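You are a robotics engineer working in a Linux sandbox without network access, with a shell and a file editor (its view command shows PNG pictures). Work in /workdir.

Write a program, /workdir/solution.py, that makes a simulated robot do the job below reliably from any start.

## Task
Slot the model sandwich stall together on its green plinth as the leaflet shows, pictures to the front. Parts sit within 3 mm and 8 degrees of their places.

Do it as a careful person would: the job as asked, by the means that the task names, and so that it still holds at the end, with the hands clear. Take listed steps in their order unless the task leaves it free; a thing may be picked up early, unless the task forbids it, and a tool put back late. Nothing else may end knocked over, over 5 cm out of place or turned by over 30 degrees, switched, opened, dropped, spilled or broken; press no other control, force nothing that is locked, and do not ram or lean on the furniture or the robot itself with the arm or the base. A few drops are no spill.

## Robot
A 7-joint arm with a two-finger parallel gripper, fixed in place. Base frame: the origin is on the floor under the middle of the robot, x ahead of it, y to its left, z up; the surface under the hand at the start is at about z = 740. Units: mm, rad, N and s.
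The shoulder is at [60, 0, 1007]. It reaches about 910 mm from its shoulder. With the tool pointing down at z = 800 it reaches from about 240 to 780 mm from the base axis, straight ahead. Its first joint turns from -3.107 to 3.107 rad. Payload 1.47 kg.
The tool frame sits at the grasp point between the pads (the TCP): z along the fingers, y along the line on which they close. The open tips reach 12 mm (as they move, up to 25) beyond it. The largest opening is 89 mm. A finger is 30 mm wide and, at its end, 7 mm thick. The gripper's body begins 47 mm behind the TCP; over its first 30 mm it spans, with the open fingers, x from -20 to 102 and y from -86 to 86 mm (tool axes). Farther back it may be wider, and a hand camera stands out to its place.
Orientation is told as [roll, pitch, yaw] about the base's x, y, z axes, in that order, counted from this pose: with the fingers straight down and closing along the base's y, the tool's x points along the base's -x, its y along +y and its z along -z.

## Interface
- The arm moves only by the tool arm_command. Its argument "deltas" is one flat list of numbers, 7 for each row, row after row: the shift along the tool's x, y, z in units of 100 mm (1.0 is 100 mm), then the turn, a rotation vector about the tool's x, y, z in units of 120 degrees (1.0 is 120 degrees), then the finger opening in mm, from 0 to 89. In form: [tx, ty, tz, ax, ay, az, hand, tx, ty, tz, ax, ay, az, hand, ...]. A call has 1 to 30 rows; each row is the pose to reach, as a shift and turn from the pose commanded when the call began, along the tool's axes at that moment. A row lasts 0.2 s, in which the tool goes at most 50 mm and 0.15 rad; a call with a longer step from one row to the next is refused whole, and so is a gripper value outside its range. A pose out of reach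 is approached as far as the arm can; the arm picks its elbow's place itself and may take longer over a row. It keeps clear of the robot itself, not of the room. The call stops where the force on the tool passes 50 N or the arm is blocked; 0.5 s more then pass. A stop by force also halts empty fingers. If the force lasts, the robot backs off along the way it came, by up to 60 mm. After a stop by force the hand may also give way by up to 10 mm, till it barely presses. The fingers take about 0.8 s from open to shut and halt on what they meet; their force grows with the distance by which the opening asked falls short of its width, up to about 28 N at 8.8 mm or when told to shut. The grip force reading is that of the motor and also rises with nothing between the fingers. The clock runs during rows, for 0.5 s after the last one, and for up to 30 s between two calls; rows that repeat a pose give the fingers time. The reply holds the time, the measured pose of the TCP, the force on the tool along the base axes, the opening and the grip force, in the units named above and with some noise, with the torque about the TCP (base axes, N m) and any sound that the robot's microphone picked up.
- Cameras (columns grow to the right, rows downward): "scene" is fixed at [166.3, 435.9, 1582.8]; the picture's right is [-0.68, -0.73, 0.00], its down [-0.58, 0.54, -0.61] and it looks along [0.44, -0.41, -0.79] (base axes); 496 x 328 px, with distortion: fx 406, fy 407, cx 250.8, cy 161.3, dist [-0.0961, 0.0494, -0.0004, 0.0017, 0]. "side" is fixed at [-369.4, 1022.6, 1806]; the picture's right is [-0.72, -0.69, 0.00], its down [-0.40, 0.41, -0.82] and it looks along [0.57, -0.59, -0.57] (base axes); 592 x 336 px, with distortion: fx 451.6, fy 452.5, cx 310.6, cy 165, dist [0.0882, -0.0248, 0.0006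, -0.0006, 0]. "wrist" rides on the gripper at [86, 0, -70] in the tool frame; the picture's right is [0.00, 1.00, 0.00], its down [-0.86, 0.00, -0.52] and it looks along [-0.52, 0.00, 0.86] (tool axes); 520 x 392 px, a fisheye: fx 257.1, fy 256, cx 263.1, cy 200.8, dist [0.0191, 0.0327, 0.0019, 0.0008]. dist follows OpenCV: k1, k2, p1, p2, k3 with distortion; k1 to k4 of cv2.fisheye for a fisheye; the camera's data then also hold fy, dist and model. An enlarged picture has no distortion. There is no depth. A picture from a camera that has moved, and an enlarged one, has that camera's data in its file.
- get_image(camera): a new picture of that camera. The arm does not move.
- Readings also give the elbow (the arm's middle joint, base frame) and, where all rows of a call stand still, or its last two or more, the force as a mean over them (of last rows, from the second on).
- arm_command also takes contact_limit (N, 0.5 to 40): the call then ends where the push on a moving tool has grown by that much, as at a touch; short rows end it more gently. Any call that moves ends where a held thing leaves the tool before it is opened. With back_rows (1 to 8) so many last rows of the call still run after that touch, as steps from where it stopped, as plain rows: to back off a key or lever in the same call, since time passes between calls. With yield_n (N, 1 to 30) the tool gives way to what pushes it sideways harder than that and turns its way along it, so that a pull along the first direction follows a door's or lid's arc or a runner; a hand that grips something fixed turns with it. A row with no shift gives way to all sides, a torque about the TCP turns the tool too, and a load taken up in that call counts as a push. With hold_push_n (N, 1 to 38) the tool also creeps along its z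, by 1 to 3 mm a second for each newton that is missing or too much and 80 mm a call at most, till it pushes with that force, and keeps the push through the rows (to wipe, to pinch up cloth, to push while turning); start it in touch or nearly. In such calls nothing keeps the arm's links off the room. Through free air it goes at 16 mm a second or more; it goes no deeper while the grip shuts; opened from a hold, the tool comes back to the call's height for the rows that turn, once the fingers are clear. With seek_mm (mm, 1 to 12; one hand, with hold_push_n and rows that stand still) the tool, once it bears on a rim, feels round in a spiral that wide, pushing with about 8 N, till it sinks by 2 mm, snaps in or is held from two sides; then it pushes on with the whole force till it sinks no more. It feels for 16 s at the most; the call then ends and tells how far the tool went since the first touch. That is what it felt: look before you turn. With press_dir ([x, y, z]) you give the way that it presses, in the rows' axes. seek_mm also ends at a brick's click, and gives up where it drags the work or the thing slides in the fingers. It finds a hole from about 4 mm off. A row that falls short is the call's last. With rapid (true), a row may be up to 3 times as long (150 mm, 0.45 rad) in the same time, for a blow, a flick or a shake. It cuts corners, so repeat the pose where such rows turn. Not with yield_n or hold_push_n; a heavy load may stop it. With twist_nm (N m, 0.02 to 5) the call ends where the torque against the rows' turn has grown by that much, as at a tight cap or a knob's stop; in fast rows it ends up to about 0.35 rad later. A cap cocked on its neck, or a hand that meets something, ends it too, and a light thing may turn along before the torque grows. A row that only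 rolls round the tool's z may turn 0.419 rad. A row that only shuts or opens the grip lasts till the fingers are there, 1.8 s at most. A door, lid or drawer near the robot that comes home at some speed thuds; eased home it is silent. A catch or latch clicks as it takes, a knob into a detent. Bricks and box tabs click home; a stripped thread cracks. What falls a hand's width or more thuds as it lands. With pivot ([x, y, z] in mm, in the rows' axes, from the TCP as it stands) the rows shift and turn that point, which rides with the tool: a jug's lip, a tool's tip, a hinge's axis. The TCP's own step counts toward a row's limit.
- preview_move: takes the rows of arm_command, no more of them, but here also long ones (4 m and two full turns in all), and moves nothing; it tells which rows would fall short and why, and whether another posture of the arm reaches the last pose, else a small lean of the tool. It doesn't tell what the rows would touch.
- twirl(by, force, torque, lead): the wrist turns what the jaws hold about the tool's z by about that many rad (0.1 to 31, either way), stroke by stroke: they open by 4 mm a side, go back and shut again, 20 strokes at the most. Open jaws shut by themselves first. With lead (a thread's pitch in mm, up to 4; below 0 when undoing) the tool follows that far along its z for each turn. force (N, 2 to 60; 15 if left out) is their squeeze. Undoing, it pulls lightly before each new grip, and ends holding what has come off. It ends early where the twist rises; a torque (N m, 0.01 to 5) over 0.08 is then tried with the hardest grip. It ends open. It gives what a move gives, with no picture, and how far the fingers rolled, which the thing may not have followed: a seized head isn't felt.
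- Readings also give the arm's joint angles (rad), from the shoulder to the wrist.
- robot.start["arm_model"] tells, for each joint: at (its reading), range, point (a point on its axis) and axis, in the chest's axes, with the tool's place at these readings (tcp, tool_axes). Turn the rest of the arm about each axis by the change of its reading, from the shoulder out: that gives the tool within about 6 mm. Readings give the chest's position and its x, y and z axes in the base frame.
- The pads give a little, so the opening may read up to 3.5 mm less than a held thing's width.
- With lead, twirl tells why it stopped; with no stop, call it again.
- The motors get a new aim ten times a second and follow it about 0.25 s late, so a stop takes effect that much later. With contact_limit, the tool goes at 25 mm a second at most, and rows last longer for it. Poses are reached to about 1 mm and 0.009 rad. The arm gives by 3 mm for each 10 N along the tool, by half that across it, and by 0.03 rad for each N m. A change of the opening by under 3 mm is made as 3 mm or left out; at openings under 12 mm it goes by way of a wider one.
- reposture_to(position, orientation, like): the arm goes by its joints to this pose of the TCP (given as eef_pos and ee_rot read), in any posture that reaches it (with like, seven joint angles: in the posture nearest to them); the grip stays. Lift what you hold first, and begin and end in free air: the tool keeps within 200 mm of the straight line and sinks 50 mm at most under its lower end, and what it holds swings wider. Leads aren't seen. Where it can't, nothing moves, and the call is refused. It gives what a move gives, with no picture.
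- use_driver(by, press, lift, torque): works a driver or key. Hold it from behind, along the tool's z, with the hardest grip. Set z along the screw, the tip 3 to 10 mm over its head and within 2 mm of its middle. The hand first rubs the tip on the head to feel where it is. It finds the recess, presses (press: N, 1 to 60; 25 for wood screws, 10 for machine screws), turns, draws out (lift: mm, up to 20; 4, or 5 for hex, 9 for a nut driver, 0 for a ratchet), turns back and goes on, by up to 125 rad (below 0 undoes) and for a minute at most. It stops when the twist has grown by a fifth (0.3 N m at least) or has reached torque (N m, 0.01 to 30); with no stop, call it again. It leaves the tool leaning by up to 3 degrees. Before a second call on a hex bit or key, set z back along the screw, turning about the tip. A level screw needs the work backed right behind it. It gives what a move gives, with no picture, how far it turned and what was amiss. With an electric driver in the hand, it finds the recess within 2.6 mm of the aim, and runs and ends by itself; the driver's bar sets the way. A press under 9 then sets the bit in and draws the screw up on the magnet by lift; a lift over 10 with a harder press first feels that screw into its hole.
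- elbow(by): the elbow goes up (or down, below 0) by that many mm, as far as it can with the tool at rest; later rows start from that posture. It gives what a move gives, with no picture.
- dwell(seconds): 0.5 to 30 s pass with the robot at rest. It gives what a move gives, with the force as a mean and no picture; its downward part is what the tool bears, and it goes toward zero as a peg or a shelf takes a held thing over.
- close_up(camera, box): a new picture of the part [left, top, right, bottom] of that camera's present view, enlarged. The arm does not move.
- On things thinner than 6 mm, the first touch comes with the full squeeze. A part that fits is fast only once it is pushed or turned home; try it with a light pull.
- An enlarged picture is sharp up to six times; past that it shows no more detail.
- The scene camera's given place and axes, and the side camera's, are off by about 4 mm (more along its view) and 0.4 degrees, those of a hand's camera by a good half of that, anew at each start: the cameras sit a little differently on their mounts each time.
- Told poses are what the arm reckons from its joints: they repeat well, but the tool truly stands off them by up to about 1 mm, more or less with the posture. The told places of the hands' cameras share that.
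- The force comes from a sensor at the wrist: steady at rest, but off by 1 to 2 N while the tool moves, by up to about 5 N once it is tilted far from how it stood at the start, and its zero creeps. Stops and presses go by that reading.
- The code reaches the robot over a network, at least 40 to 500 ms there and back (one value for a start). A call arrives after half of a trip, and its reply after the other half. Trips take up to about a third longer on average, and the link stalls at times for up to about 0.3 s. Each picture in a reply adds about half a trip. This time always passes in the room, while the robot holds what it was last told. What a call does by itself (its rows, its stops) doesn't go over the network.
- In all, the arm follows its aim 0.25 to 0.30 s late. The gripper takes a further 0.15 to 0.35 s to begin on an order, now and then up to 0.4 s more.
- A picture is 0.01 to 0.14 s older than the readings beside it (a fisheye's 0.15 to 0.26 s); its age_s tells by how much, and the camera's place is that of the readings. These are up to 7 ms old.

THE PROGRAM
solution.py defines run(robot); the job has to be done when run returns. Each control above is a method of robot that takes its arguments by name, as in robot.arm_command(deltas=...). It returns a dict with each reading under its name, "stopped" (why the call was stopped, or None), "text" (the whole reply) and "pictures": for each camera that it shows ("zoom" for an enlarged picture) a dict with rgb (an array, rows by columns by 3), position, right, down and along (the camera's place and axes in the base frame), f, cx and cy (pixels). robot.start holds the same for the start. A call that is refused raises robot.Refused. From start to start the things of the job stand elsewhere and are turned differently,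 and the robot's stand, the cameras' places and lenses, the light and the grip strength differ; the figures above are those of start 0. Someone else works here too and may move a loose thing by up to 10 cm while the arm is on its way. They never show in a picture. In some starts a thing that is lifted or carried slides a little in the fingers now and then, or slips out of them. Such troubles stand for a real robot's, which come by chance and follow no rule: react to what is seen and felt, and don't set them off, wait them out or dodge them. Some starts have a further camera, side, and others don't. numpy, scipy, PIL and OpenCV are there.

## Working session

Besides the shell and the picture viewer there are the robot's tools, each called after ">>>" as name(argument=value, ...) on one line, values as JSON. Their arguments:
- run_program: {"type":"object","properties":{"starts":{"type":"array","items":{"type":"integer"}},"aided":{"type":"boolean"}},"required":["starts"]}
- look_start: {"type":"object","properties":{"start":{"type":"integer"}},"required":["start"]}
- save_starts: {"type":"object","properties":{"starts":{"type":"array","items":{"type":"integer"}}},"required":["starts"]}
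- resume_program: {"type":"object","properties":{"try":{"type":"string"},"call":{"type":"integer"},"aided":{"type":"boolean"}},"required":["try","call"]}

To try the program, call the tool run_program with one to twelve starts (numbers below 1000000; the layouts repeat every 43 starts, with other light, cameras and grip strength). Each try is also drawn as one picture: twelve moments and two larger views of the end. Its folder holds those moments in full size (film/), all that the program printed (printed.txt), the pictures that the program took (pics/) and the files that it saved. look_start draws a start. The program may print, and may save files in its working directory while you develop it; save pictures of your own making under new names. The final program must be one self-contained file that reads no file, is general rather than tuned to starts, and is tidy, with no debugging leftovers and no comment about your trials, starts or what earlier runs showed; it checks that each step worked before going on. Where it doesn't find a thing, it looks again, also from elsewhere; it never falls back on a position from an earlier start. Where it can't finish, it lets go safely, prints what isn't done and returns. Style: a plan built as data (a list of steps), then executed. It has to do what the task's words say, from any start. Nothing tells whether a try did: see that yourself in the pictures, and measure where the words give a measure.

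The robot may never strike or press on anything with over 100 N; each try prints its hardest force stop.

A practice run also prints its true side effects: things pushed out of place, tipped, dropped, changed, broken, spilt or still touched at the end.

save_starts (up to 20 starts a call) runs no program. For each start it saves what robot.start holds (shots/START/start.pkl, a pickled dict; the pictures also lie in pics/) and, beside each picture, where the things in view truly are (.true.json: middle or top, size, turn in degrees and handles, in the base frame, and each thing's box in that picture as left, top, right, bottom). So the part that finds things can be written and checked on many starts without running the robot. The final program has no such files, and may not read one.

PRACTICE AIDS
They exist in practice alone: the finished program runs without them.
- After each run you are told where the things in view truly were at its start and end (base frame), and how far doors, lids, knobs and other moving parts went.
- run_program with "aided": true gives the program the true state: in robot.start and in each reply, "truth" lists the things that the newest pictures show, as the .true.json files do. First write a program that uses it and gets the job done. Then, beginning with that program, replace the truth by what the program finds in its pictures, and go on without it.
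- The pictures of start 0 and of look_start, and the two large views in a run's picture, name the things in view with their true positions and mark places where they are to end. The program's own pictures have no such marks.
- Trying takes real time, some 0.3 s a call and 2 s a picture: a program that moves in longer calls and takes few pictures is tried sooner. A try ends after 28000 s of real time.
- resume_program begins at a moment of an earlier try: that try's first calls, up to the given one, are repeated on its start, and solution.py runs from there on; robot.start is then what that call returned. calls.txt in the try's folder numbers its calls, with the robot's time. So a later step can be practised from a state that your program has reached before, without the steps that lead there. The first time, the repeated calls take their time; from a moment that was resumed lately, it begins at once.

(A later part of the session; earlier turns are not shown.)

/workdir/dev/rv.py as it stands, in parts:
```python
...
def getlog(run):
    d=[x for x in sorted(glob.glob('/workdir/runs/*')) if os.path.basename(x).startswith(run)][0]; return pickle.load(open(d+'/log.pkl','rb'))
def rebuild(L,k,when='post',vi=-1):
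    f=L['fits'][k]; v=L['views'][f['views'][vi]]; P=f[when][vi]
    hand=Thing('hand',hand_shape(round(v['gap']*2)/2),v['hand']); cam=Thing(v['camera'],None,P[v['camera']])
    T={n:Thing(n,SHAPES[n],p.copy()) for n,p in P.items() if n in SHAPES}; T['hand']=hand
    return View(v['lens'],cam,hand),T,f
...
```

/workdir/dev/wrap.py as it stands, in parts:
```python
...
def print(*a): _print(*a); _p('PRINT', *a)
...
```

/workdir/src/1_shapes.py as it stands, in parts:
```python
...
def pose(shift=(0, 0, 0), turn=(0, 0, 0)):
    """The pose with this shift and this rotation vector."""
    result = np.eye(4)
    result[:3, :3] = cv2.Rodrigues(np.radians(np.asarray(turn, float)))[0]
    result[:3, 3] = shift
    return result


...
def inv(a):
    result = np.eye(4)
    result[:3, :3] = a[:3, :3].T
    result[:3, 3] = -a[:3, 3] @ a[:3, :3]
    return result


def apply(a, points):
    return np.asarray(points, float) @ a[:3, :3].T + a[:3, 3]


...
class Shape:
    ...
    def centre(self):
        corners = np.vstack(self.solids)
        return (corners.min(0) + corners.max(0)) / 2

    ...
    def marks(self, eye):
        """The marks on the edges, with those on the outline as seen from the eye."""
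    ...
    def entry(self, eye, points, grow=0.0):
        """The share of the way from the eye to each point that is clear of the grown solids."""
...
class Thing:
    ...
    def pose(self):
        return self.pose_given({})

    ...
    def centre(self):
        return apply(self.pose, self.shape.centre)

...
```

```bash
cd /workdir; grep -n "<< inspect\|straighten" runs/045_start196/trace.txt | cut -c1-230 | sed 's/  */ /g' | head -30; awk '/^\[308 /,/^\[313 /' runs/045_start196/trace.txt | grep -v "@arm" | cut -c1-170 | sed 's/  */ /g' | head -50
```

```text
417:[114 284] << inspect back wall [ 0.4 -0. 0.1] 0.0; left wall [-0.1 -0.2 -0.1] 0.0 cpu 1.3
473:[133 338] << inspect back wall [ 0.5 -0.1 0. ] 0.2; left wall [ 0. -0.2 -0.3] 0.1 cpu 1.1
781:[207 560] << inspect back wall [ 0.4 -0.1 -0. ] 0.1; left wall [ 0. -0. -0.3] 0.1; right wall [ 0.1 -0.1 -0.2] 0.2 cpu 1.6
880:[238 634] << inspect back wall [ 0.4 -0. 0. ] 0.1; left wall [0.2 0.1 0. ] 0.1; right wall [ 0. -0. 0.1] 0.2 cpu 2.0
1035:[300 785] << inspect back wall [ 0.4 -0.1 -0. ] 0.1; left wall [ 0.1 -0.1 -0.2] 0.2; right wall [ 0. -0.1 -0. ] 0.3; dotted panel [-0.5 0. -0.1] 0.2; counter [-0.7 0.6 0.4] 0.6 cpu 2.1
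1162:[331 850] << inspect back wall [ 0.4 -0.1 -0.1] 0.1; left wall [ 0.5 -0.1 -0.3] 0.8; right wall [ 0. -0.1 -0.2] 0.3; dotted panel [-0.5 0. -0.1] 0.2; counter [-0.6 0.5 0.3] 1.1 cpu 1.6
1289:[362 918] << inspect back wall [ 0.3 -0.1 -0.1] 0.0; left wall [ 0.8 0.1 -0.2] 1.1; right wall [-0.1 -0.1 -0.1] 0.2; dotted panel [-0.5 0. -0.1] 0.2; counter [-0.6 0.5 0.2] 1.5 cpu 2.5
1416:[393 987] << inspect back wall [ 0.4 -0.1 -0.1] 0.0; left wall [ 0.9 0.1 -0.4] 1.2; right wall [-0.1 -0.2 -0.3] 0.2; dotted panel [-0.5 0. -0.1] 0.2; counter [-0.5 0.4 0.1] 1.8 cpu 2.4
1549:[425 1061] << inspect back wall [ 0.4 -0.1 -0.1] 0.0; left wall [ 1.1 -0. -0.3] 1.5; right wall [-0.1 -0.1 -0.1] 0.2; dotted panel [-0.5 0. -0.1] 0.2; counter [-0.5 0.4 0.1] 2.1 cpu 2.6
1676:[456 1133] << inspect back wall [ 0.3 -0.1 -0.2] 0.0; left wall [ 1. 0.1 -0.4] 1.5; right wall [-0.1 -0.1 -0.3] 0.2; dotted panel [-0.5 0. -0.1] 0.2; counter [-0.6 0.4 -0. ] 2.4 cpu 2.2
1804:[488 1219] << inspect back wall [ 0.3 -0.1 -0.2] 0.1; left wall [ 1. -0. -0.4] 1.5; right wall [ 0. -0.1 -0.2] 0.2; dotted panel [-0.5 0. -0.1] 0.2; counter [-0.5 0.4 -0.1] 2.6 cpu 1.6
1938:[521 1303] << inspect back wall [ 0.3 -0.1 -0.2] 0.1; left wall [ 1. -0. -0.6] 1.7; right wall [ 0.1 -0.2 -0.4] 0.3; dotted panel [-0.5 0. -0.1] 0.2; counter [-0.5 0.4 -0.2] 2.8 cpu 1.5
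2064:[551 1374] << inspect back wall [ 0.3 -0.1 -0.3] 0.0; left wall [ 1. 0.1 -0.6] 1.5; right wall [ 0.1 -0.2 -0.3] 0.2; dotted panel [-0.5 0. -0.1] 0.2; counter [-0.5 0.3 -0.2] 3.0 cpu 1.7
2199:[585 1454] << inspect back wall [ 0.3 -0.1 -0.3] 0.1; left wall [ 1. -0.1 -0.4] 1.4; right wall [ 0.1 -0.1 -0.2] 0.3; dotted panel [-0.5 0. -0.1] 0.2; counter [-0.5 0.4 -0.2] 3.1 cpu 2.1
2331:[616 1521] >> straighten dotted panel
2332:[616 1521] << straighten False cpu 0.4
2333:[616 1521] << inspect back wall [ 0.4 -0.1 -0.2] 0.1; left wall [ 1.1 0. -0.2] 1.5; right wall [ 0.1 -0.1 -0. ] 0.3; dotted panel [-0.5 0.2 -0.1] 2.5; counter [-0.5 0.3 -0.2] 3.2 cpu 2.6
2465:[647 1591] << inspect back wall [ 0.4 -0.1 -0.2] 0.2; left wall [ 1.1 -0.1 -0.1] 1.5; right wall [ 0.1 -0.1 0. ] 0.4; dotted panel [-0.5 0.2 -0.1] 2.5; counter [-0.6 0.4 -0.2] 3.4 cpu 2.4
2593:[679 1666] >> straighten dotted panel
2594:[679 1666] << straighten False cpu 0.4
2595:[679 1666] << inspect back wall [ 0.4 -0.1 -0.2] 0.1; left wall [ 1.1 0. -0.2] 1.5; right wall [ 0. -0.1 -0.1] 0.3; dotted panel [-0.6 0.3 -0.2] 2.7; counter [-0.6 0.4 -0.2] 3.4 cpu 2.7
2727:[710 1738] << inspect back wall [ 0.3 -0.1 -0.2] 0.1; left wall [ 1. -0. -0.3] 1.6; right wall [ 0.1 -0.1 -0.2] 0.3; dotted panel [-0.6 0.3 -0.2] 2.7; counter [-0.6 0.4 -0.2] 3.5 cpu 2.3
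2861:[743 1824] << inspect back wall [ 0.3 -0.1 -0.3] 0.1; left wall [ 1.1 0.1 -0.3] 1.6; right wall [ 0.1 -0.2 -0.3] 0.3; dotted panel [-0.6 0.3 -0.2] 2.7; counter [-0.5 0.3 -0.3] 3.6 cpu 2.7
3465:[940 2216] << inspect back wall [ 0.5 -0. -0.3] 0.1; left wall [ 1.2 -0.9 -0.4] 1.8; right wall [-0. 0.3 -0.3] 0.3; dotted panel [-0.6 0.3 -0.2] 2.7; counter [-0.5 0.3 -0.3] 3.6; roof [-0.1 1. -0.1] 0.2; sign [-0.2 1.
3816:[1019 2354] << inspect back wall [ 0.6 -0.1 -0.3] 0.2; left wall [ 1.3 -0.8 -0.4] 1.6; right wall [-0.1 0.3 -0.3] 0.2; dotted panel [-0.6 0.3 -0.2] 2.7; counter [-0.5 0.3 -0.3] 3.6; roof [ 0. 1.1 -0.1] 0.2; sign [0.1 1.3
3961:[1066 2464] << inspect back wall [ 0.7 -0.2 -0.3] 0.3; left wall [ 1.2 -0.8 -0.4] 1.7; right wall [-0.1 0.2 -0.3] 0.2; dotted panel [-0.6 0.3 -0.2] 2.7; counter [-0.5 0.3 -0.3] 3.6; roof [-0. 1.1 -0.1] 0.1; sign [0.2 1.3
[308 807] TRUTH roof* true[522. 255. 869.] y-90.0 t0 err[-0.2 -0.7 -0.3]
[308 807] fit#368 v[92] q=1.00 plinth:[-0.62 0.06 0. 0. 0. 0.06]
[309 807] TRUTH roof* true[522. 255. 869.] y-90.0 t0 err[-0.6 -0.3 -0.5]
[309 807] fit#369 v[93] q=1.00 scene:[ 0.03 0.47 0.05 0. 0. -0.02]
[309 807] fit#370 v[92] q=0.00 left wall:[ 0. 0. -0. 0. 0. 0.]
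[309 807] fit#371 v[92] q=0.24 left wall:[ 0.11 -0.32 -0.01 0.24 0.01 -0.03]
[309 807] fit#372 v[92] q=0.43 left wall:[ 0.47 0.56 0. -0.2 0.03 0.03]
[309 807] fit#373 v[92] q=0.90 right wall:[-0.05 0.15 -0.01 -0.06 -0.05 -0. ]
[309 807] fit#374 v[92] q=0.57 right wall:[-0.82 -0.39 -0. 0.19 -0.07 -0.03]
[309 807] fit#375 v[92] q=0.55 right wall:[ 0.22 0.72 -0.05 -0.58 0.05 0.04]
[309 807] fit#376 v[92, 93] q=0.90 roof:[-0.11 0.44 0.46 0.02 -0.17 -0.06]
[309 807] fit#377 v[92, 93] q=0.90 roof:[ 0.07 0.45 4.26 -0.01 -0.24 -0.11]
[309 807] fit#378 v[92, 93] q=0.65 roof:[ 1.16 0.71 4.04 -0. 2.42 -0.28]
[309 807] fit#379 v[92, 93] q=0.50 roof:[ 3.94 -0.09 5.46 -0.04 1.8 0.01]
[309 807] fit#380 v[92] q=1.00 roof:[-0.05 0. 0.01 0.01 -0.03 0. ]
[309 807] << seat (False, ('left wall', 'right wall'), (-40, 17.5, 74), array([0., 0., 0.])) cpu 1.4
[309 807] >> seat roof
[310 811] >> sight roof
[311 811] TRUTH roof* true[521. 257. 869.] y-90.0 t0 err[ 0.1 -0.2 -0. ]
[311 811] fit#381 v[94] q=1.00 plinth:[0.19 0.12 0. 0. 0. 0.02]
[312 811] TRUTH roof* true[521. 257. 869.] y-90.0 t0 err[ 0.3 -0.5 0. ]
[312 811] fit#382 v[95] q=0.99 scene:[-0.07 -0.16 0.09 -0. 0. -0.02]
[312 811] fit#383 v[94] q=0.55 left wall:[ 0.13 0.09 0. -0.14 0.02 0.06]
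[312 811] fit#384 v[94] q=0.26 left wall:[-0.02 -0.5 -0.01 0.3 0.01 -0.02]
[312 811] fit#385 v[94] q=0.57 left wall:[ 0.16 0.17 0. -0.2 0.03 0.04]
[312 811] fit#386 v[94] q=0.90 right wall:[ 0.01 -0.03 0.01 0.05 -0.01 -0.03]
[312 811] fit#387 v[94] q=0.54 right wall:[-0.73 -0.51 0.01 0.29 -0.06 -0.04]
[312 811] fit#388 v[94] q=0.59 right wall:[ 0.22 0.61 -0.04 -0.48 0.05 0.04]
[312 811] fit#389 v[94, 95] q=0.90 roof:[-0.16 0.03 0.15 -0. 0.06 0. ]
[312 811] fit#390 v[94, 95] q=0.90 roof:[ 0.03 0.05 3.96 -0.03 -0.02 -0.03]
[312 811] fit#391 v[94, 95] q=0.72 roof:[1.39 0.63 4.9 0.05 1.11 0.1 ]
[312 811] fit#392 v[94, 95] q=0.59 roof:[ 0.98 0.05 6.74 -0.12 4.55 -0.34]
[312 811] fit#393 v[94] q=1.00 roof:[-0.02 -0.02 0.02 0.01 0. 0. ]
[312 811] << seat (False, ('left wall', 'right wall'), (-40, 17.5, 74), array([0., 0., 0.])) cpu 0.9
[312 811] >> seat roof
```

```bash
cd /workdir/dev; python3 rv.py 045_start196 3 520 370 372 373 385 >/dev/null 2>&1; sed -n 1,40p rv.py; ls ../runs/045_start196; grep -n "calls\|complete" ../runs/045_start196/printed.txt | tail -3; sed -n 1,60p ../src/3_vision.py | head -5
```

```text
# python3 dev/rv.py RUN cols size fit#...   overlays of logged fits
from lib import *
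import os
def getlog(run):
    d=[x for x in sorted(glob.glob('/workdir/runs/*')) if os.path.basename(x).startswith(run)][0]; return pickle.load(open(d+'/log.pkl','rb'))
def rebuild(L,k,when='post',vi=-1):
    f=L['fits'][k]; v=L['views'][f['views'][vi]]; P=f[when][vi]
    hand=Thing('hand',hand_shape(round(v['gap']*2)/2),v['hand']); cam=Thing(v['camera'],None,P[v['camera']])
    T={n:Thing(n,SHAPES[n],p.copy()) for n,p in P.items() if n in SHAPES}; T['hand']=hand
    return View(v['lens'],cam,hand),T,f
if __name__=='__main__':
    L=getlog(sys.argv[1]); ims=[]
    for a in sys.argv[4:]:
        if a[0]=='v': ims.append((a,np.ascontiguousarray(L['views'][int(a[1:])]['lens']['rgb'][::-1,::-1] if L['views'][int(a[1:])]['camera']=='wrist' else L['views'][int(a[1:])]['lens']['rgb']))); continue
        k,_,vi=a.lstrip('p').partition('.'); v,T,f=rebuild(L,int(k),'pre' if a[0]=='p' else 'post',int(vi or -1))
        im=overlay(v,[T[n] for n in f['shown']],list(T.values()))
        ims.append((f"{a} {f['shown'][0]} {f['q']:.2f}",np.ascontiguousarray(im[::-1,::-1] if v.camera.name=='wrist' else im)))
    mosaic(ims,int(sys.argv[2]),int(sys.argv[3]))
calls.txt
film
film.png
log.pkl
pics
printed.txt
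solution.py
trace.txt
9:The stall is complete.
10:calls 1067 time 2475.1 pics 362 cpu 504


# ---------------------------------------------------------------- vision

def told_pose(picture):
```

View /workdir/m.png

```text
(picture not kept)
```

```bash
cd /workdir; sed -n 1,275p src/3_vision.py
```

```text
# ---------------------------------------------------------------- vision

def told_pose(picture):
    return frame(picture["position"], picture["right"], picture["down"], picture["along"])


def pixels(lens, points):
    """Where points, given in a camera's frame, show in its picture."""
    x, y, z = np.moveaxis(points, -1, 0)
    if lens.get("model") == "fisheye":
        r = np.hypot(x, y) + 1e-9
        w = np.arctan2(r, z)
        scale = w * np.polyval([*lens["dist"][::-1], 1], w * w) / r
    else:
        scale = 1 / np.maximum(z, 1.0)
        if lens.get("model") == "radial":
            k1, k2 = lens["dist"][:2]
            scale = scale * np.polyval([k2, k1, 1], np.minimum((x * x + y * y) * scale**2, 1))
    return np.stack([lens["f"] * scale * x + lens["cx"],
                     lens.get("fy", lens["f"]) * scale * y + lens["cy"]], -1)


class View:
    """A picture, its camera, and how the hand stood when it was taken."""

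    def __init__(self, picture, camera, hand):
        self.lens, self.camera = picture, camera
        self.hand, self.hand_shape, self.known = hand, hand.shape, {hand: hand.pose}
        self.rgb = np.ascontiguousarray(picture["rgb"], np.float32)
        self.size, self.alike = np.array(self.rgb.shape[1::-1]), None
        grain = self.rgb - cv2.GaussianBlur(self.rgb, (0, 0), 1.5)
        self.faint = 0.35 + 0.4 * np.median(abs(grain))

    def where(self, thing):
        return thing.pose_given(self.known)

    def shape_of(self, thing):
        return self.hand_shape if thing is self.hand else thing.shape

    @property
    def eye(self):
        return self.where(self.camera)[:3, 3]

    def project(self, points):
        return pixels(self.lens, apply(inv(self.where(self.camera)), points))

    def inside(self, spots, border):
        return ((spots > border) & (spots < self.size - 1 - border)).all(-1)

    def entry(self, thing, points, grow=0.0):
        back = inv(self.where(thing))
        return self.shape_of(thing).entry(apply(back, self.eye), apply(back, points), grow)

    def hidden(self, points, owner, things):
        """Which of a thing's points lie behind itself, or behind or next to another thing."""
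        return np.any([self.entry(thing, points, -0.15 if thing is owner else 1.3) < 1
                       for thing in things], axis=0)

    def logs(self):
        return np.log(cv2.GaussianBlur(self.rgb, (0, 0), 1.2) + 4)

    def sample(self, image, points):
        """The values of an image of this view's size where the points show."""
        spots = np.clip(np.rint(self.project(points)).astype(int), 0, self.size - 1)
        return image[spots[..., 1], spots[..., 0]]

    def marks(self, thing, things, most):
        """The visible marks of a thing: their points, directions and dark sides."""
        where = self.where(thing)
        marks = self.shape_of(thing).marks(apply(inv(where), self.eye))
        points = apply(where, marks[:, :3])
        ways, darks = marks[:, 3:6] @ where[:3, :3].T, marks[:, 6:9] @ where[:3, :3].T
        spots = self.project(points)
        stride = norm(self.project(points + ways) - spots, axis=1)
        keep = self.inside(spots, 4) & (stride * marks[:, 9] > 3.5)
        keep[keep] = ~self.hidden(points[keep], thing, things)
        weight = keep * stride * np.clip(15 / marks[:, 9], 1, 1 if thing.shape.profile else 4)
        count = np.floor(np.cumsum(weight) / max(5.0, weight.sum() / most))
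        keep &= np.diff(count, prepend=0) > 0
        return points[keep], ways[keep], darks[keep]

    def edges_across(self, points, ways, darks, span):
        """For each mark, the picture's edges within span pixels across it.

        Returns their offsets and strengths, and how the mark's own offset grows as it moves.
        """
        spots = self.project(points)
        tangent = unit(self.project(points + 0.1 * ways) - spots)
        normal = tangent[:, ::-1] * (1, -1)
        growth = np.stack([((self.project(points + 0.1 * axis) - spots) * normal).sum(1) / 0.1
                           for axis in np.eye(3)], 1)
        steps = np.arange(-span - 3, span + 3.1, 0.5)
        grid = (spots[:, None, None] + steps[:, None] * normal[:, None, None]
                + np.arange(-2, 3)[:, None, None] * 1.2 * tangent[:, None, None])
        flat = grid.reshape(len(spots), -1, 2).astype(np.float32)
        colours = cv2.remap(self.rgb, flat, None, cv2.INTER_LINEAR, None, cv2.BORDER_REPLICATE)
        profile = colours.reshape(*grid.shape[:3], 3).mean(1)
        slope = 2 * gaussian_filter1d(profile, 2.2, axis=1, order=1, mode="nearest")
        grey = slope.mean(2)
        steep = np.sqrt(grey**2 + 4 * slope.var(2))
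        wrong_way = grey * (growth * darks).sum(1)[:, None] > 0
        left, mid, right = steep[:, :-2], steep[:, 1:-1], steep[:, 2:]
        peak = (mid > left) & (mid >= right) & ~wrong_way[:, 1:-1] & (mid > self.faint)
        offsets = steps[1:-1] + 0.25 * (right - left) / np.maximum(2 * mid - left - right, 1e-6)
        strengths = peak * mid**2 / (mid**2 + (3 * self.faint)**2) * (1 + 0.1 * np.log1p(mid))
        best = np.argsort(-strengths, axis=1)[:, :max(3, int(span / 3))]
        return (np.take_along_axis(offsets, best, 1), np.take_along_axis(strengths, best, 1),
                growth)


def pivot_of(thing):
    return np.zeros(3) if thing.shape is None else thing.shape.centre


def gather(views, shown, free, things, span):
    """The edges near all visible marks, and how the marks move with the free things."""
    found = []
    for view, thing in itertools.product(views, shown):
        points, ways, darks = view.marks(thing, things, 400 // len(views) ** 0.5)
        if not len(points):
            continue
        growth = view.edges_across(points, ways, darks, 1)[2]
        columns = []
        for mover, spread in free.items():
            where = view.where(mover)
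            sign = int(thing.rides_on(mover)) - int(view.camera.rides_on(mover))
            lever = np.radians(np.cross(points - apply(where, pivot_of(mover)), growth))
            columns.append(sign * np.c_[growth @ where[:3, :3], lever @ where[:3, :3]] * spread)
        found.append((view, points, ways, darks, np.hstack(columns)))
    if not found:
        return None
    motion = np.vstack([f[4] for f in found])
    span = span or int(np.clip(2.7 * np.percentile(norm(motion, axis=1), 90), 6, 110))
    edges = [view.edges_across(points, ways, darks, span) for view, points, ways, darks, _ in found]
    return np.vstack([e[0] for e in edges]), np.vstack([e[1] for e in edges]), motion, span


def matches(offsets, strengths, shifts, blur):
    """For marks shifted so, the weight of the best edge for each, and that edge's offset."""
    weights = strengths / (1 + ((offsets - shifts[..., None]) / blur) ** 2) ** 2
    best = weights.argmax(-1)
    return weights.max(-1), offsets[np.arange(len(offsets)), best]


def quality_of(offsets, strengths, shifts):
    """How well marks shifted so lie on edges, from 0 to 1."""
    weights = matches(offsets, strengths, shifts, 1.8)[0]
    return float(np.mean(weights > 0.3) + np.mean(np.minimum(weights, 1))) / 2


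def climb(offsets, strengths, motion, guesses, moved, blurs):
    """Improves each guess, a move in units of the spreads; returns the best of them."""
    worth = min(1.0, 60 / len(motion))
    for blur in blurs:
        weights, goals = matches(offsets, strengths, guesses @ motion.T, blur)
        pull = (weights * 4 * worth / (blur**2 + 5))[..., None] * motion
        stiffness = pull.transpose(0, 2, 1) @ motion + np.eye(len(moved))
        guesses = np.linalg.solve(stiffness, ((goals[:, None] @ pull)[:, 0] - moved)[..., None])[..., 0]
    weights = matches(offsets, strengths, guesses @ motion.T, 2.0)[0]
    return guesses[np.argmax(worth * weights.sum(1) - 0.5 * ((guesses + moved) ** 2).sum(1))]


def likely_moves(offsets, strengths, motion, span):
    """The most promising of many random moves, and the blur that they are good to."""
    blur = max(2.0, span / 12)
    shifts = np.arange(-span, span + 1.0)
    table = matches(offsets, strengths, np.repeat(shifts[:, None], len(motion), 1), 1.5 * blur)[0]
    table[[0, -1]] = 0
    random = np.random.default_rng(0)
    guesses = random.normal(size=(4000, motion.shape[1])) * random.uniform(0.2, 1.3, (4000, 1))
    for scatter in (0.25, 0.1, 0.0):
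        rows = np.clip(np.rint(guesses @ motion.T) + span, 0, 2 * span).astype(int)
        score = (table[rows, np.arange(len(motion))].sum(1) * min(1.0, 60 / len(motion))
                 - 0.5 * (guesses**2).sum(1))
        best = guesses[np.argsort(-score)[:40]]
        if not scatter:
            return np.vstack([best[:20], np.zeros(motion.shape[1])]), blur
        guesses = np.repeat(best, 50, 0)
        guesses[1::2] += scatter * random.normal(size=guesses[1::2].shape)
        guesses = np.unique(guesses, axis=0)


def fit(views, shown, free, things):
    """Moves the free things till the edges of the shown ones match the pictures.

    free tells for each thing how far it may be off, along and about its own axes.
    Returns how well the visible marks then lie on edges, from 0 to 1.
    """
    moved = np.zeros(6 * len(free))
    for span in (None, 7, 4, 4):
        gathered = gather(views, shown, free, things, span)
        if gathered is None or len(gathered[0]) < 12:
            return 0.0
        offsets, strengths, motion, reach = gathered
        if span is None:
            guesses, blur = likely_moves(offsets, strengths, motion, reach)
            blurs = np.geomspace(1.5 * blur, 1.5, 8)
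        else:
            guesses, blurs = np.zeros((1, len(moved))), np.geomspace(span / 2.5, 1.0, 5)
        step = climb(offsets, strengths, motion, guesses, moved, blurs)
        moved += step
        for (thing, spread), part in zip(free.items(), step.reshape(-1, 6)):
            pivot, change = pivot_of(thing), part * spread
            thing.local = thing.local @ pose(pivot + change[:3], change[3:]) @ pose(-pivot)
    return quality_of(offsets, strengths, motion @ step) * min(1.0, len(offsets) / 30)


def edge_maps(view, slack):
    """For eight directions, how well an edge runs so within slack pixels of each place."""
    smooth = cv2.GaussianBlur(view.rgb, (0, 0), 0.9)
    dx, dy = (cv2.Sobel(smooth, cv2.CV_32F, *order) / 8 for order in ((1, 0), (0, 1)))
    tensor = ((dx + 1j * dy) ** 2).mean(2)
    strength = abs(tensor) / (abs(tensor) + (3 * view.faint) ** 2)
    maps = [strength * np.exp(3 * (np.cos(np.angle(-tensor) - k * np.pi / 4) - 1)) for k in range(8)]
    maps = [cv2.GaussianBlur(maximum_filter(m, 2 * slack + 1), (0, 0), 0.7 * slack) for m in maps]
    return np.array(maps) - 0.6 * cv2.GaussianBlur(np.mean(maps, 0), (0, 0), 3 * slack)


def tints(view):
    """The logarithms of red and of blue over green."""
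    return view.logs[..., ::2] - view.logs[..., 1:2]


def standing_out(view, size):
    """How much each pixel differs from what is round it, from 0 to 1."""
    ground = cv2.medianBlur(view.rgb.astype(np.uint8), min(255, int(2.2 * size) | 1))
    change = view.logs - np.log(ground + 4.0)
    change -= np.clip(change.mean(2, keepdims=True), -0.3, 0)
    return 1 - np.exp(-(change**2).sum(2) / 0.2**2)


def changes(view, things, earlier):
    """How much each pixel differs from what earlier views show of the same spot of the same thing.

    It is 0 to 1, or below 0 where none of them shows that spot.
    """
    lens, (rows, columns) = view.lens, np.mgrid[1:view.size[1]:3, 1:view.size[0]:3]
    rays = np.stack([columns - lens["cx"], rows - lens["cy"], np.full(rows.shape, lens["f"])], -1)
    ends = apply(view.where(view.camera), 900 * unit(rays.reshape(-1, 3)))
    shares = np.array([view.entry(thing, ends) for thing in things])
    points, owners = view.eye + (ends - view.eye) * shares.min(0)[:, None], shares.argmin(0)
    colours, least = view.logs[rows, columns].reshape(-1, 3), np.full(len(points), np.inf)
    for old in earlier:
        moves = np.array([old.where(thing) @ inv(view.where(thing)) for thing in things])[owners]
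        there = (moves[:, :3, :3] @ points[..., None])[..., 0] + moves[:, :3, 3]
        seen = old.inside(old.project(there), 1)
        seen[seen] = ~old.hidden(there[seen] + 4 * unit(old.eye - there[seen]), None, old.known)
        if seen.sum() > 500:
            change = colours[seen] - old.sample(old.logs, there[seen])
            change -= np.median(change, 0)
            shade = change.mean(1, keepdims=True)
            change += np.clip(0.2 * shade, -0.05, 0.1) - shade
            least[seen] = np.minimum(least[seen], norm(change, axis=1))
    result = np.where(np.isinf(least), -1, 1 - np.exp(-(least / 0.09) ** 2))
    sizes = np.array([thing.shape.radius for thing in things])[owners]
    result[sizes < 100] = 0.15 + 0.4 * np.maximum(result[sizes < 100], 0)
    result[(sizes > 1000) & (points[:, 2] > BENCH + 6)] = 0
    return cv2.resize(result.reshape(rows.shape), tuple(view.size), interpolation=cv2.INTER_NEAREST)


def likeness(view, thing, point, others, earlier):
    """How much each pixel is new to the picture, or else stands out, and has the thing's tint."""
    odd = standing_out(view, 2 * thing.shape.radius * view.lens["f"] / norm(point - view.eye))
    if earlier:
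        changed = changes(view, others, earlier)
        odd = np.where(changed < 0, 0.3 + 0.4 * odd, changed)
    if thing.name not in TINTS:
        return odd
    tint = np.array(TINTS[thing.name])
    return odd * np.exp(-((tints(view) - tint) ** 2).sum(2) / (0.35 + 0.3 * norm(tint)) ** 2)
```

```bash
cd /workdir/dev; export OMP_NUM_THREADS=1; cat > /tmp/t1.py <<'E'
import sys; sys.path.insert(0,'/workdir/dev')
from rv import *
L=getlog('045_start196'); v,T,f=rebuild(L,370,'pre')
w=T['left wall']; print(w.pose.round(2)); print(v.eye)
where=w.pose; marks=w.shape.marks(apply(inv(where),v.eye)); pts=apply(where,marks[:,:3]); print(len(pts))
for n,t in T.items(): print(n,(v.entry(t,pts,-0.15 if t is w else 1.3)<1).sum(), t.centre.round())
E
python3 /tmp/t1.py; sed -n 1,200p ../src/1_shapes.py | grep -n "def entry" -A32
```

```text
[[ -1.     0.01   0.   571.15]
 [ -0.01  -1.     0.   301.25]
 [  0.     0.     1.   771.61]
 [  0.     0.     0.     1.  ]]
[521.25 343.82 972.61]
560
board 0 [595. 214. 756.]
plinth 144 [550. 215. 764.]
back wall 158 [595. 255. 804.]
left wall 159 [571. 301. 807.]
right wall 0 [571. 208. 807.]
dotted panel 75 [548. 255. 786.]
counter 10 [548. 256. 807.]
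roof 74 [521. 255. 869.]
sign 0 [515. 414. 767.]
dark tree 0 [685.  49. 786.]
pale tree 0 [600. 374. 780.]
table 0 [ 424. -144.  758.]
parasol 0 [719. -47. 764.]
chalkboard 0 [515.  69. 771.]
hand 134 [ 522.  281. 1029.]
199:    def entry(self, eye, points, grow=0.0):
200-        """The share of the way from the eye to each point that is clear of the grown solids."""
```

```bash
cd /workdir/dev; sed -n 150,302p ../src/1_shapes.py; cat >> /tmp/t1.py <<'E'
h=T['hand']; hid=v.entry(h,pts,1.3); k=hid<1
back=inv(h.pose); print(apply(back,v.eye)); P=apply(back,v.eye+(pts-v.eye)*hid[:,None])[k]; print(P[::12].round(1), hid[k][::12].round(3))
E
python3 /tmp/t1.py | tail -16
```

```text
    def flesh(self):
        """Points spread through the solids."""
        corners = np.vstack(self.solids)
        points = np.random.default_rng(0).uniform(corners.min(0), corners.max(0), (3000, 3))
        return points[self.distance(points) < 0][:300].astype(np.float32)

    def centre(self):
        corners = np.vstack(self.solids)
        return (corners.min(0) + corners.max(0)) / 2

    def radius(self):
        return norm(np.vstack(self.solids) - self.centre, axis=1).max()

    def fixed_marks(self):
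        return self.marks_of(self.edges)

    @staticmethod
    def marks_of(edges):
        """Rows of point, direction, dark side and edge length, spread along the edges."""
        rows = [np.zeros((0, 10))]
        for a, b, dark in edges:
            points = along(a, b, 1.0)
            rest = np.r_[unit(b - a), dark, norm(b - a)]
            rows.append(np.c_[points, np.tile(rest, (len(points), 1))])
        return np.vstack(rows)

    def marks(self, eye):
        """The marks on the edges, with those on the outline as seen from the eye."""
        limbs = []
        for (r0, z0), (r1, z1) in zip(self.profile, self.profile[1:]):
            if abs(z1 - z0) < 2.5:
                continue
            reach = (r0 + (r1 - r0) * (eye[2] - z0) / (z1 - z0)) / max(norm(eye[:2]), 1e-6)
            for side in (-1, 1) if abs(reach) < 1 else ():
                w = np.arctan2(eye[1], eye[0]) + side * np.arccos(reach)
                out = np.array([np.cos(w), np.sin(w), 0])
                limbs.append(edge(r0 * out + z0 * UP, r1 * out + z1 * UP))
        return np.vstack([self.fixed_marks, self.marks_of(limbs)])

    def distance(self, points):
        """How far each point is outside the solids, or less near their corners."""
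        planes, starts = self.planes
        heights = points @ planes[:, :3].T + planes[:, 3]
        return np.maximum.reduceat(heights, starts, axis=1).min(1)

    def entry(self, eye, points, grow=0.0):
        """The share of the way from the eye to each point that is clear of the grown solids."""
        planes, starts = self.planes
        rays, shares = points - eye, np.ones(len(points))
        near = norm(np.cross(unit(rays), self.centre - eye), axis=1) < self.radius + 3
        height = planes[:, :3] @ eye + planes[:, 3] - grow
        slope = rays[near] @ planes[:, :3].T
        slope[slope == 0] = 1e-9
        crossing = -height / slope
        enter = np.maximum.reduceat(np.where(slope < 0, crossing, 0.05), starts, axis=1)
        leave = np.minimum.reduceat(np.where(slope > 0, crossing, 1.0), starts, axis=1)
        enter = np.maximum(enter, 0.05)
        shares[near] = np.where(enter < np.minimum(leave, 1.0), enter, 1.0).min(1)
        return shares


def edge(start, end, dark=(0, 0, 0)):
    return np.array([start, end, dark], float)


def loop(points, dark=False):
    """The edges round a flat polygon, whose inside may be dark."""
    points = np.array(points, float)
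    return [edge(a, b, dark * unit(points.mean(0) - (a + b) / 2))
            for a, b in zip(points, np.roll(points, -1, 0)) if norm(b - a) > 0.5]


def corners(xs, ys, zs):
    return np.array(list(itertools.product(xs, ys, zs)), float)


def oblong(x, y, z, length, width):
    return [(x + i * length / 2, y + j * width / 2, z)
            for i, j in ((-1, -1), (1, -1), (1, 1), (-1, 1))]


def circle(radius, z, sides):
    w = np.arange(sides) * 2 * np.pi / sides
    return np.c_[radius * np.cos(w), radius * np.sin(w), np.full(sides, z)]


def block(length, width, low, high, over=(0, 0), sharp=True):
    """A box; one with rounded corners shows no upright edges."""
    foot, top = (np.array(oblong(*over, z, length, width), float) for z in (low, high))
    uprights = [edge(a, b) for a, b in zip(foot, top)] if sharp else []
    return Shape([np.vstack([foot, top])], loop(foot) + loop(top) + uprights)


def slot(x, y, z, length, width, dark=True):
    return Shape(edges=loop(oblong(x, y, z, length, width), dark))


def plate(*pieces):
    """A 3 mm plate, from the (x, z) of its right half, in convex pieces from the bottom up."""
    half = [point for piece in pieces for point in piece]
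    outline = half + [(-x, z) for x, z in reversed(half)]
    front, back = (np.array([(x, y, z) for x, z in outline]) for y in (-1.5, 1.5))
    solids = [np.vstack([corners((-x, x), (-1.5, 1.5), (z,)) for x, z in piece])
              for piece in pieces]
    return Shape(solids, loop(front) + loop(back) + [edge(a, b) for a, b in zip(front, back)])


def foot_tab(length):
    return [(length / 2 - 2, -10), (length / 2, -8), (length / 2, 0)]


def top_tab(length, z):
    return [(length / 2, z), (length / 2, z + 4), (length / 2 - 2, z + 6)]


def turned(*pieces):
    """A round shape, from its (radius, z) in convex pieces from the bottom up."""
    profile = [point for piece in pieces for point in piece]
    solids = [np.vstack([circle(r, z, 12) for r, z in piece]) for piece in pieces]
    rings = [loop(circle(r, z, 24)) for r, z in dict.fromkeys(profile) if r > 3]
    return Shape(solids, itertools.chain(*rings), profile)


class Thing:
    """A shape at a pose, which is counted from its parent if it has one."""

    def __init__(self, name, shape=None, local=None, parent=None):
        self.name, self.shape, self.local, self.parent = name, shape, local, parent

    def pose_given(self, known):
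        """Its pose if the things in known had the poses told there."""
        if self in known:
            return known[self]
        return self.local if self.parent is None else self.parent.pose_given(known) @ self.local

    @property
    def pose(self):
        return self.pose_given({})

    @property
    def centre(self):
        return apply(self.pose, self.shape.centre)

    def rides_on(self, other):
        return self is other or (self.parent is not None and self.parent.rides_on(other))

    def put(self, where, parent=None):
        self.local = where if parent is None else inv(parent.pose) @ where
        self.parent = parent
parasol 0 [719. -47. 764.]
chalkboard 0 [515.  69. 771.]
hand 134 [ 522.  281. 1029.]
[ 89.17  -0.59 -75.48]
[[ 87.1   0.8 -69. ]
 [ 87.1   1.3 -69.1]
 [ 87.1   1.7 -69.4]
 [ 87.1   2.3 -69.3]
 [ 87.1   2.7 -69.1]
 [ 87.    1.  -69.1]
 [ 87.    1.5 -69.2]
 [ 87.    2.  -69.4]
 [ 87.    2.4 -69.1]
 [ 87.    2.9 -69.1]
 [ 87.    1.6 -69.4]
 [ 87.    2.9 -69.1]] [0.05 0.05 0.05 0.05 0.05 0.05 0.05 0.05 0.05 0.05 0.05 0.05]
```

```bash
cd /workdir/dev; cat ex.py | head -30; cat ed.py; cat ../src/4_arm.py | sed -n 1,222p | grep -v "^$" | sed -n 95,200p; grep -n "^\[31[0-4] " ../runs/045_start141/trace.txt | grep "snap\|fetch" | cut -c1-120
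```

```text
# offline replay of examine():  job, views = replay(RUN, snap#, [view idx], name)
from rv import *
def load_job(L, k):
    s = L['snaps'][k]
    class R: start = L['start']
    job = Job(R); arm = job.arm; T = job.things | {'hand': job.hand, 'surroundings': job.backdrop, 'backdrop': job.backdrop}
    for n, (loc, par) in s['things'].items(): T[n].local = None if loc is False else loc; T[n].parent = T.get(par)
    job.lost = {T[n] for n in s['lost']}; job.held = T.get(s['held']); job.grip = s['grip'] and Grip(**{k: v for k, v in s['grip'].items() if k not in ('by_edges', 'entry')})
    job.haunts = {T[n]: h for n, h in s['haunts'].items()}; job.clutter = [Thing('clutter', Shape(c), np.eye(4)) for c in s['clutter']]
    arm.hand.local = s['hand']; arm.joints = s['joints']; arm.gap = s['gap']; arm.opening = s['opening']; job.wrist.local = s['wrist']; arm.hand.shape = hand_shape(round(arm.gap))
    for i, known in s.get('earlier', []):
        v = View(L['views'][i]['lens'], job.wrist, job.hand); v.known = {T[n]: p for n, p in known.items()}; v.hand_shape = hand_shape(round(L['views'][i]['gap'])); job.earlier.append(v)
    return job
def view_of(job, L, i, thing=None, point=None):
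    d = L['views'][i]; job.hand.local = d['hand']; job.hand.shape = hand_shape(round(d['gap'])); v = View(d['lens'], job.wrist, job.hand)
    if thing: v.alike = likeness(v, thing, point, job.others(thing), [o for o in job.earlier if thing in o.known])
    return v
def grey(a): return np.ascontiguousarray(np.repeat((np.clip(a, 0, 1) * 255).astype(np.uint8)[::-1, ::-1, None], 3, 2))
def sub(path, *pairs):
    path='/workdir/'+path; s=open(path).read()
    for a,b in pairs:
        assert s.count(a)==1, (path, s.count(a), a[:70])
        s=s.replace(a,b)
    open(path,'w').write(s)
def cut(path, start, end, new):
    path='/workdir/'+path; s=open(path).read(); a=s.index(start); b=s.index(end,a) if end else len(s)
    open(path,'w').write(s[:a]+new+s[b:])
        return self.line(pose(by) @ self.pose, **options)
    def raise_elbow(self):
        """Brings the elbow back on top if it has drifted to one side."""
        shoulder, elbow, wrist = self.chain.forward(self.joints)[1][1::2]
        if abs((elbow - shoulder) @ unit(np.cross(UP, wrist - shoulder))) > 70:
            self.read(self.call("elbow", by=200))
    def fingers(self, opening):
        self.opening = float(np.clip(opening, 0, 89))
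        self.follow([self.pose], rest=3)
    def look(self, points, camera="wrist"):
        """An enlarged picture that takes in the points."""
        lens = self.lenses[camera]
        spots = pixels(lens, apply(inv(self.cameras[camera].pose), points))
        size = np.array(lens["rgb"].shape[1::-1])
        low, high = np.clip(spots.min(0), 0, size), np.clip(spots.max(0), 0, size)
        half = np.minimum(max(*(high - low) / 2, size[0] / 12), size / 2)
        middle = np.clip((low + high) / 2, half, size - half)
        box = [int(round(v)) for v in (*(middle - half), *(middle + half))]
        picture = self.call("close_up", camera=camera, box=box)["pictures"]["zoom"]
        if camera == "wrist":
            self.hand.local = told_pose(picture) @ inv(self.mount)
            self.trim = inv(self.told) @ self.hand.local
        return View(picture, self.cameras[camera], self.hand)
class Room:
    """Tells how much room the hand and its load have among things that stand still."""
    def __init__(self, things):
        self.obstacles = [(thing.shape, thing.pose) for thing in things]
    def around(self, shape, where, enough):
        least = enough
        for other, place in self.obstacles:
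            there = inv(place) @ where
            if shape.distance(apply(inv(there), [other.centre]))[0] - other.radius < least:
                least = min(least, other.distance(apply(there, shape.skin)).min(),
                            shape.distance(apply(inv(there), other.skin)).min())
                if least < -1:
                    break
        return least
    def left(self, where, gap, load=None, enough=40.0):
        """The least distance to a thing, with the hand at this pose and opening."""
        least = self.around(hand_shape(round(gap)), where, enough)
        if load is not None and least > -1:
            least = self.around(load.shape, pose(-6 * UP) @ where @ load.local, least)
        return least
def ladder(chain, where, like):
    """Heights and joint angles on the way up from a pose, with the wrist drawn in as far as reach needs."""
    inward, draw, rungs = -unit(where[:3, 3] * (1, 1, 0)), 0, []
    spare = max(0.0, 20 + np.degrees(np.arcsin(where[:3, 2] @ inward)))
    for rise in (15, 30, 55, 80, 110, 150, 200, 260):
        for draw in range(draw, 200 + int(5 * spare), 10):
            lean = min(draw / 5, spare)
            goal = pose(turn=np.cross(UP, inward) * lean) @ where
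            goal[:3, 3] = where[:3, 3] + UP * rise + inward * (draw - 5 * lean)
            joints = chain.solve(goal, like)
            if joints is not None:
                rungs.append((where[2, 3] + rise, joints))
                break
    return rungs
def rows_through(chain, stops, room, gap, load, margin):
    """Rows along straight lines in joint space, shorter near things, or None if too near."""
    ends = [chain.forward(joints)[0] for joints in (stops[0], stops[-1])]
    tight = [min(4.0, room.left(end, gap, load)) - 1.0 for end in ends]
    rows = [ends[0]]
    for a, b in zip(stops, stops[1:]):
        share = 0.0
        pace = max(np.multiply(apart(chain.forward(a)[0], chain.forward(b)[0]), (1.2, 6)).max(),
                   300 * abs(b - a).max(), 1e-6)
        free = room.left(rows[-1], gap, load)
        while share < 1:
            share = min(1.0, share + np.clip(1.1 * free, 7, 40) / pace)
            rows.append(chain.forward(a + share * (b - a))[0])
            free = room.left(rows[-1], gap, load)
            near = (t + margin / 70 * apart(rows[-1], end)[0] for t, end in zip(tight, ends))
            if free < min(margin, *near):
                return None
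    return rows[1:]
def route(arm, goal, room, gap, load):
    """Rows that take the hand to the goal over whatever is in the way, or None."""
    joints = arm.chain.solve(goal)
    if joints is None:
        return None
    up, down = ladder(arm.chain, arm.pose, arm.joints), ladder(arm.chain, goal, joints)[::-1]
    heights = [0] + sorted(height for height, _ in up + down)
    for margin, top in itertools.product((16, 7, 2.5, 0.5), heights):
        stops = [arm.joints, *(rung for height, rung in up + down if height <= top), joints]
        rows = rows_through(arm.chain, stops, room, gap, load, margin)
        if rows:
            return evened([arm.pose, *rows[:-1], goal])
    return None
def evened(path):
    """The path after its first pose, with no step too long for a row."""
    rows = []
    for a, b in zip(path, path[1:]):
        count = int(np.ceil(max(*np.divide(apart(a, b), (45, 8)), 1)))
        rows += [between(a, b, (k + 1) / count) for k in range(count)]
    return rows
1083:[313 814] snap#29 fetch
1084:[313 814] >> fetch parasol
1085:[313 814] << fetch False cpu 1017.9
```

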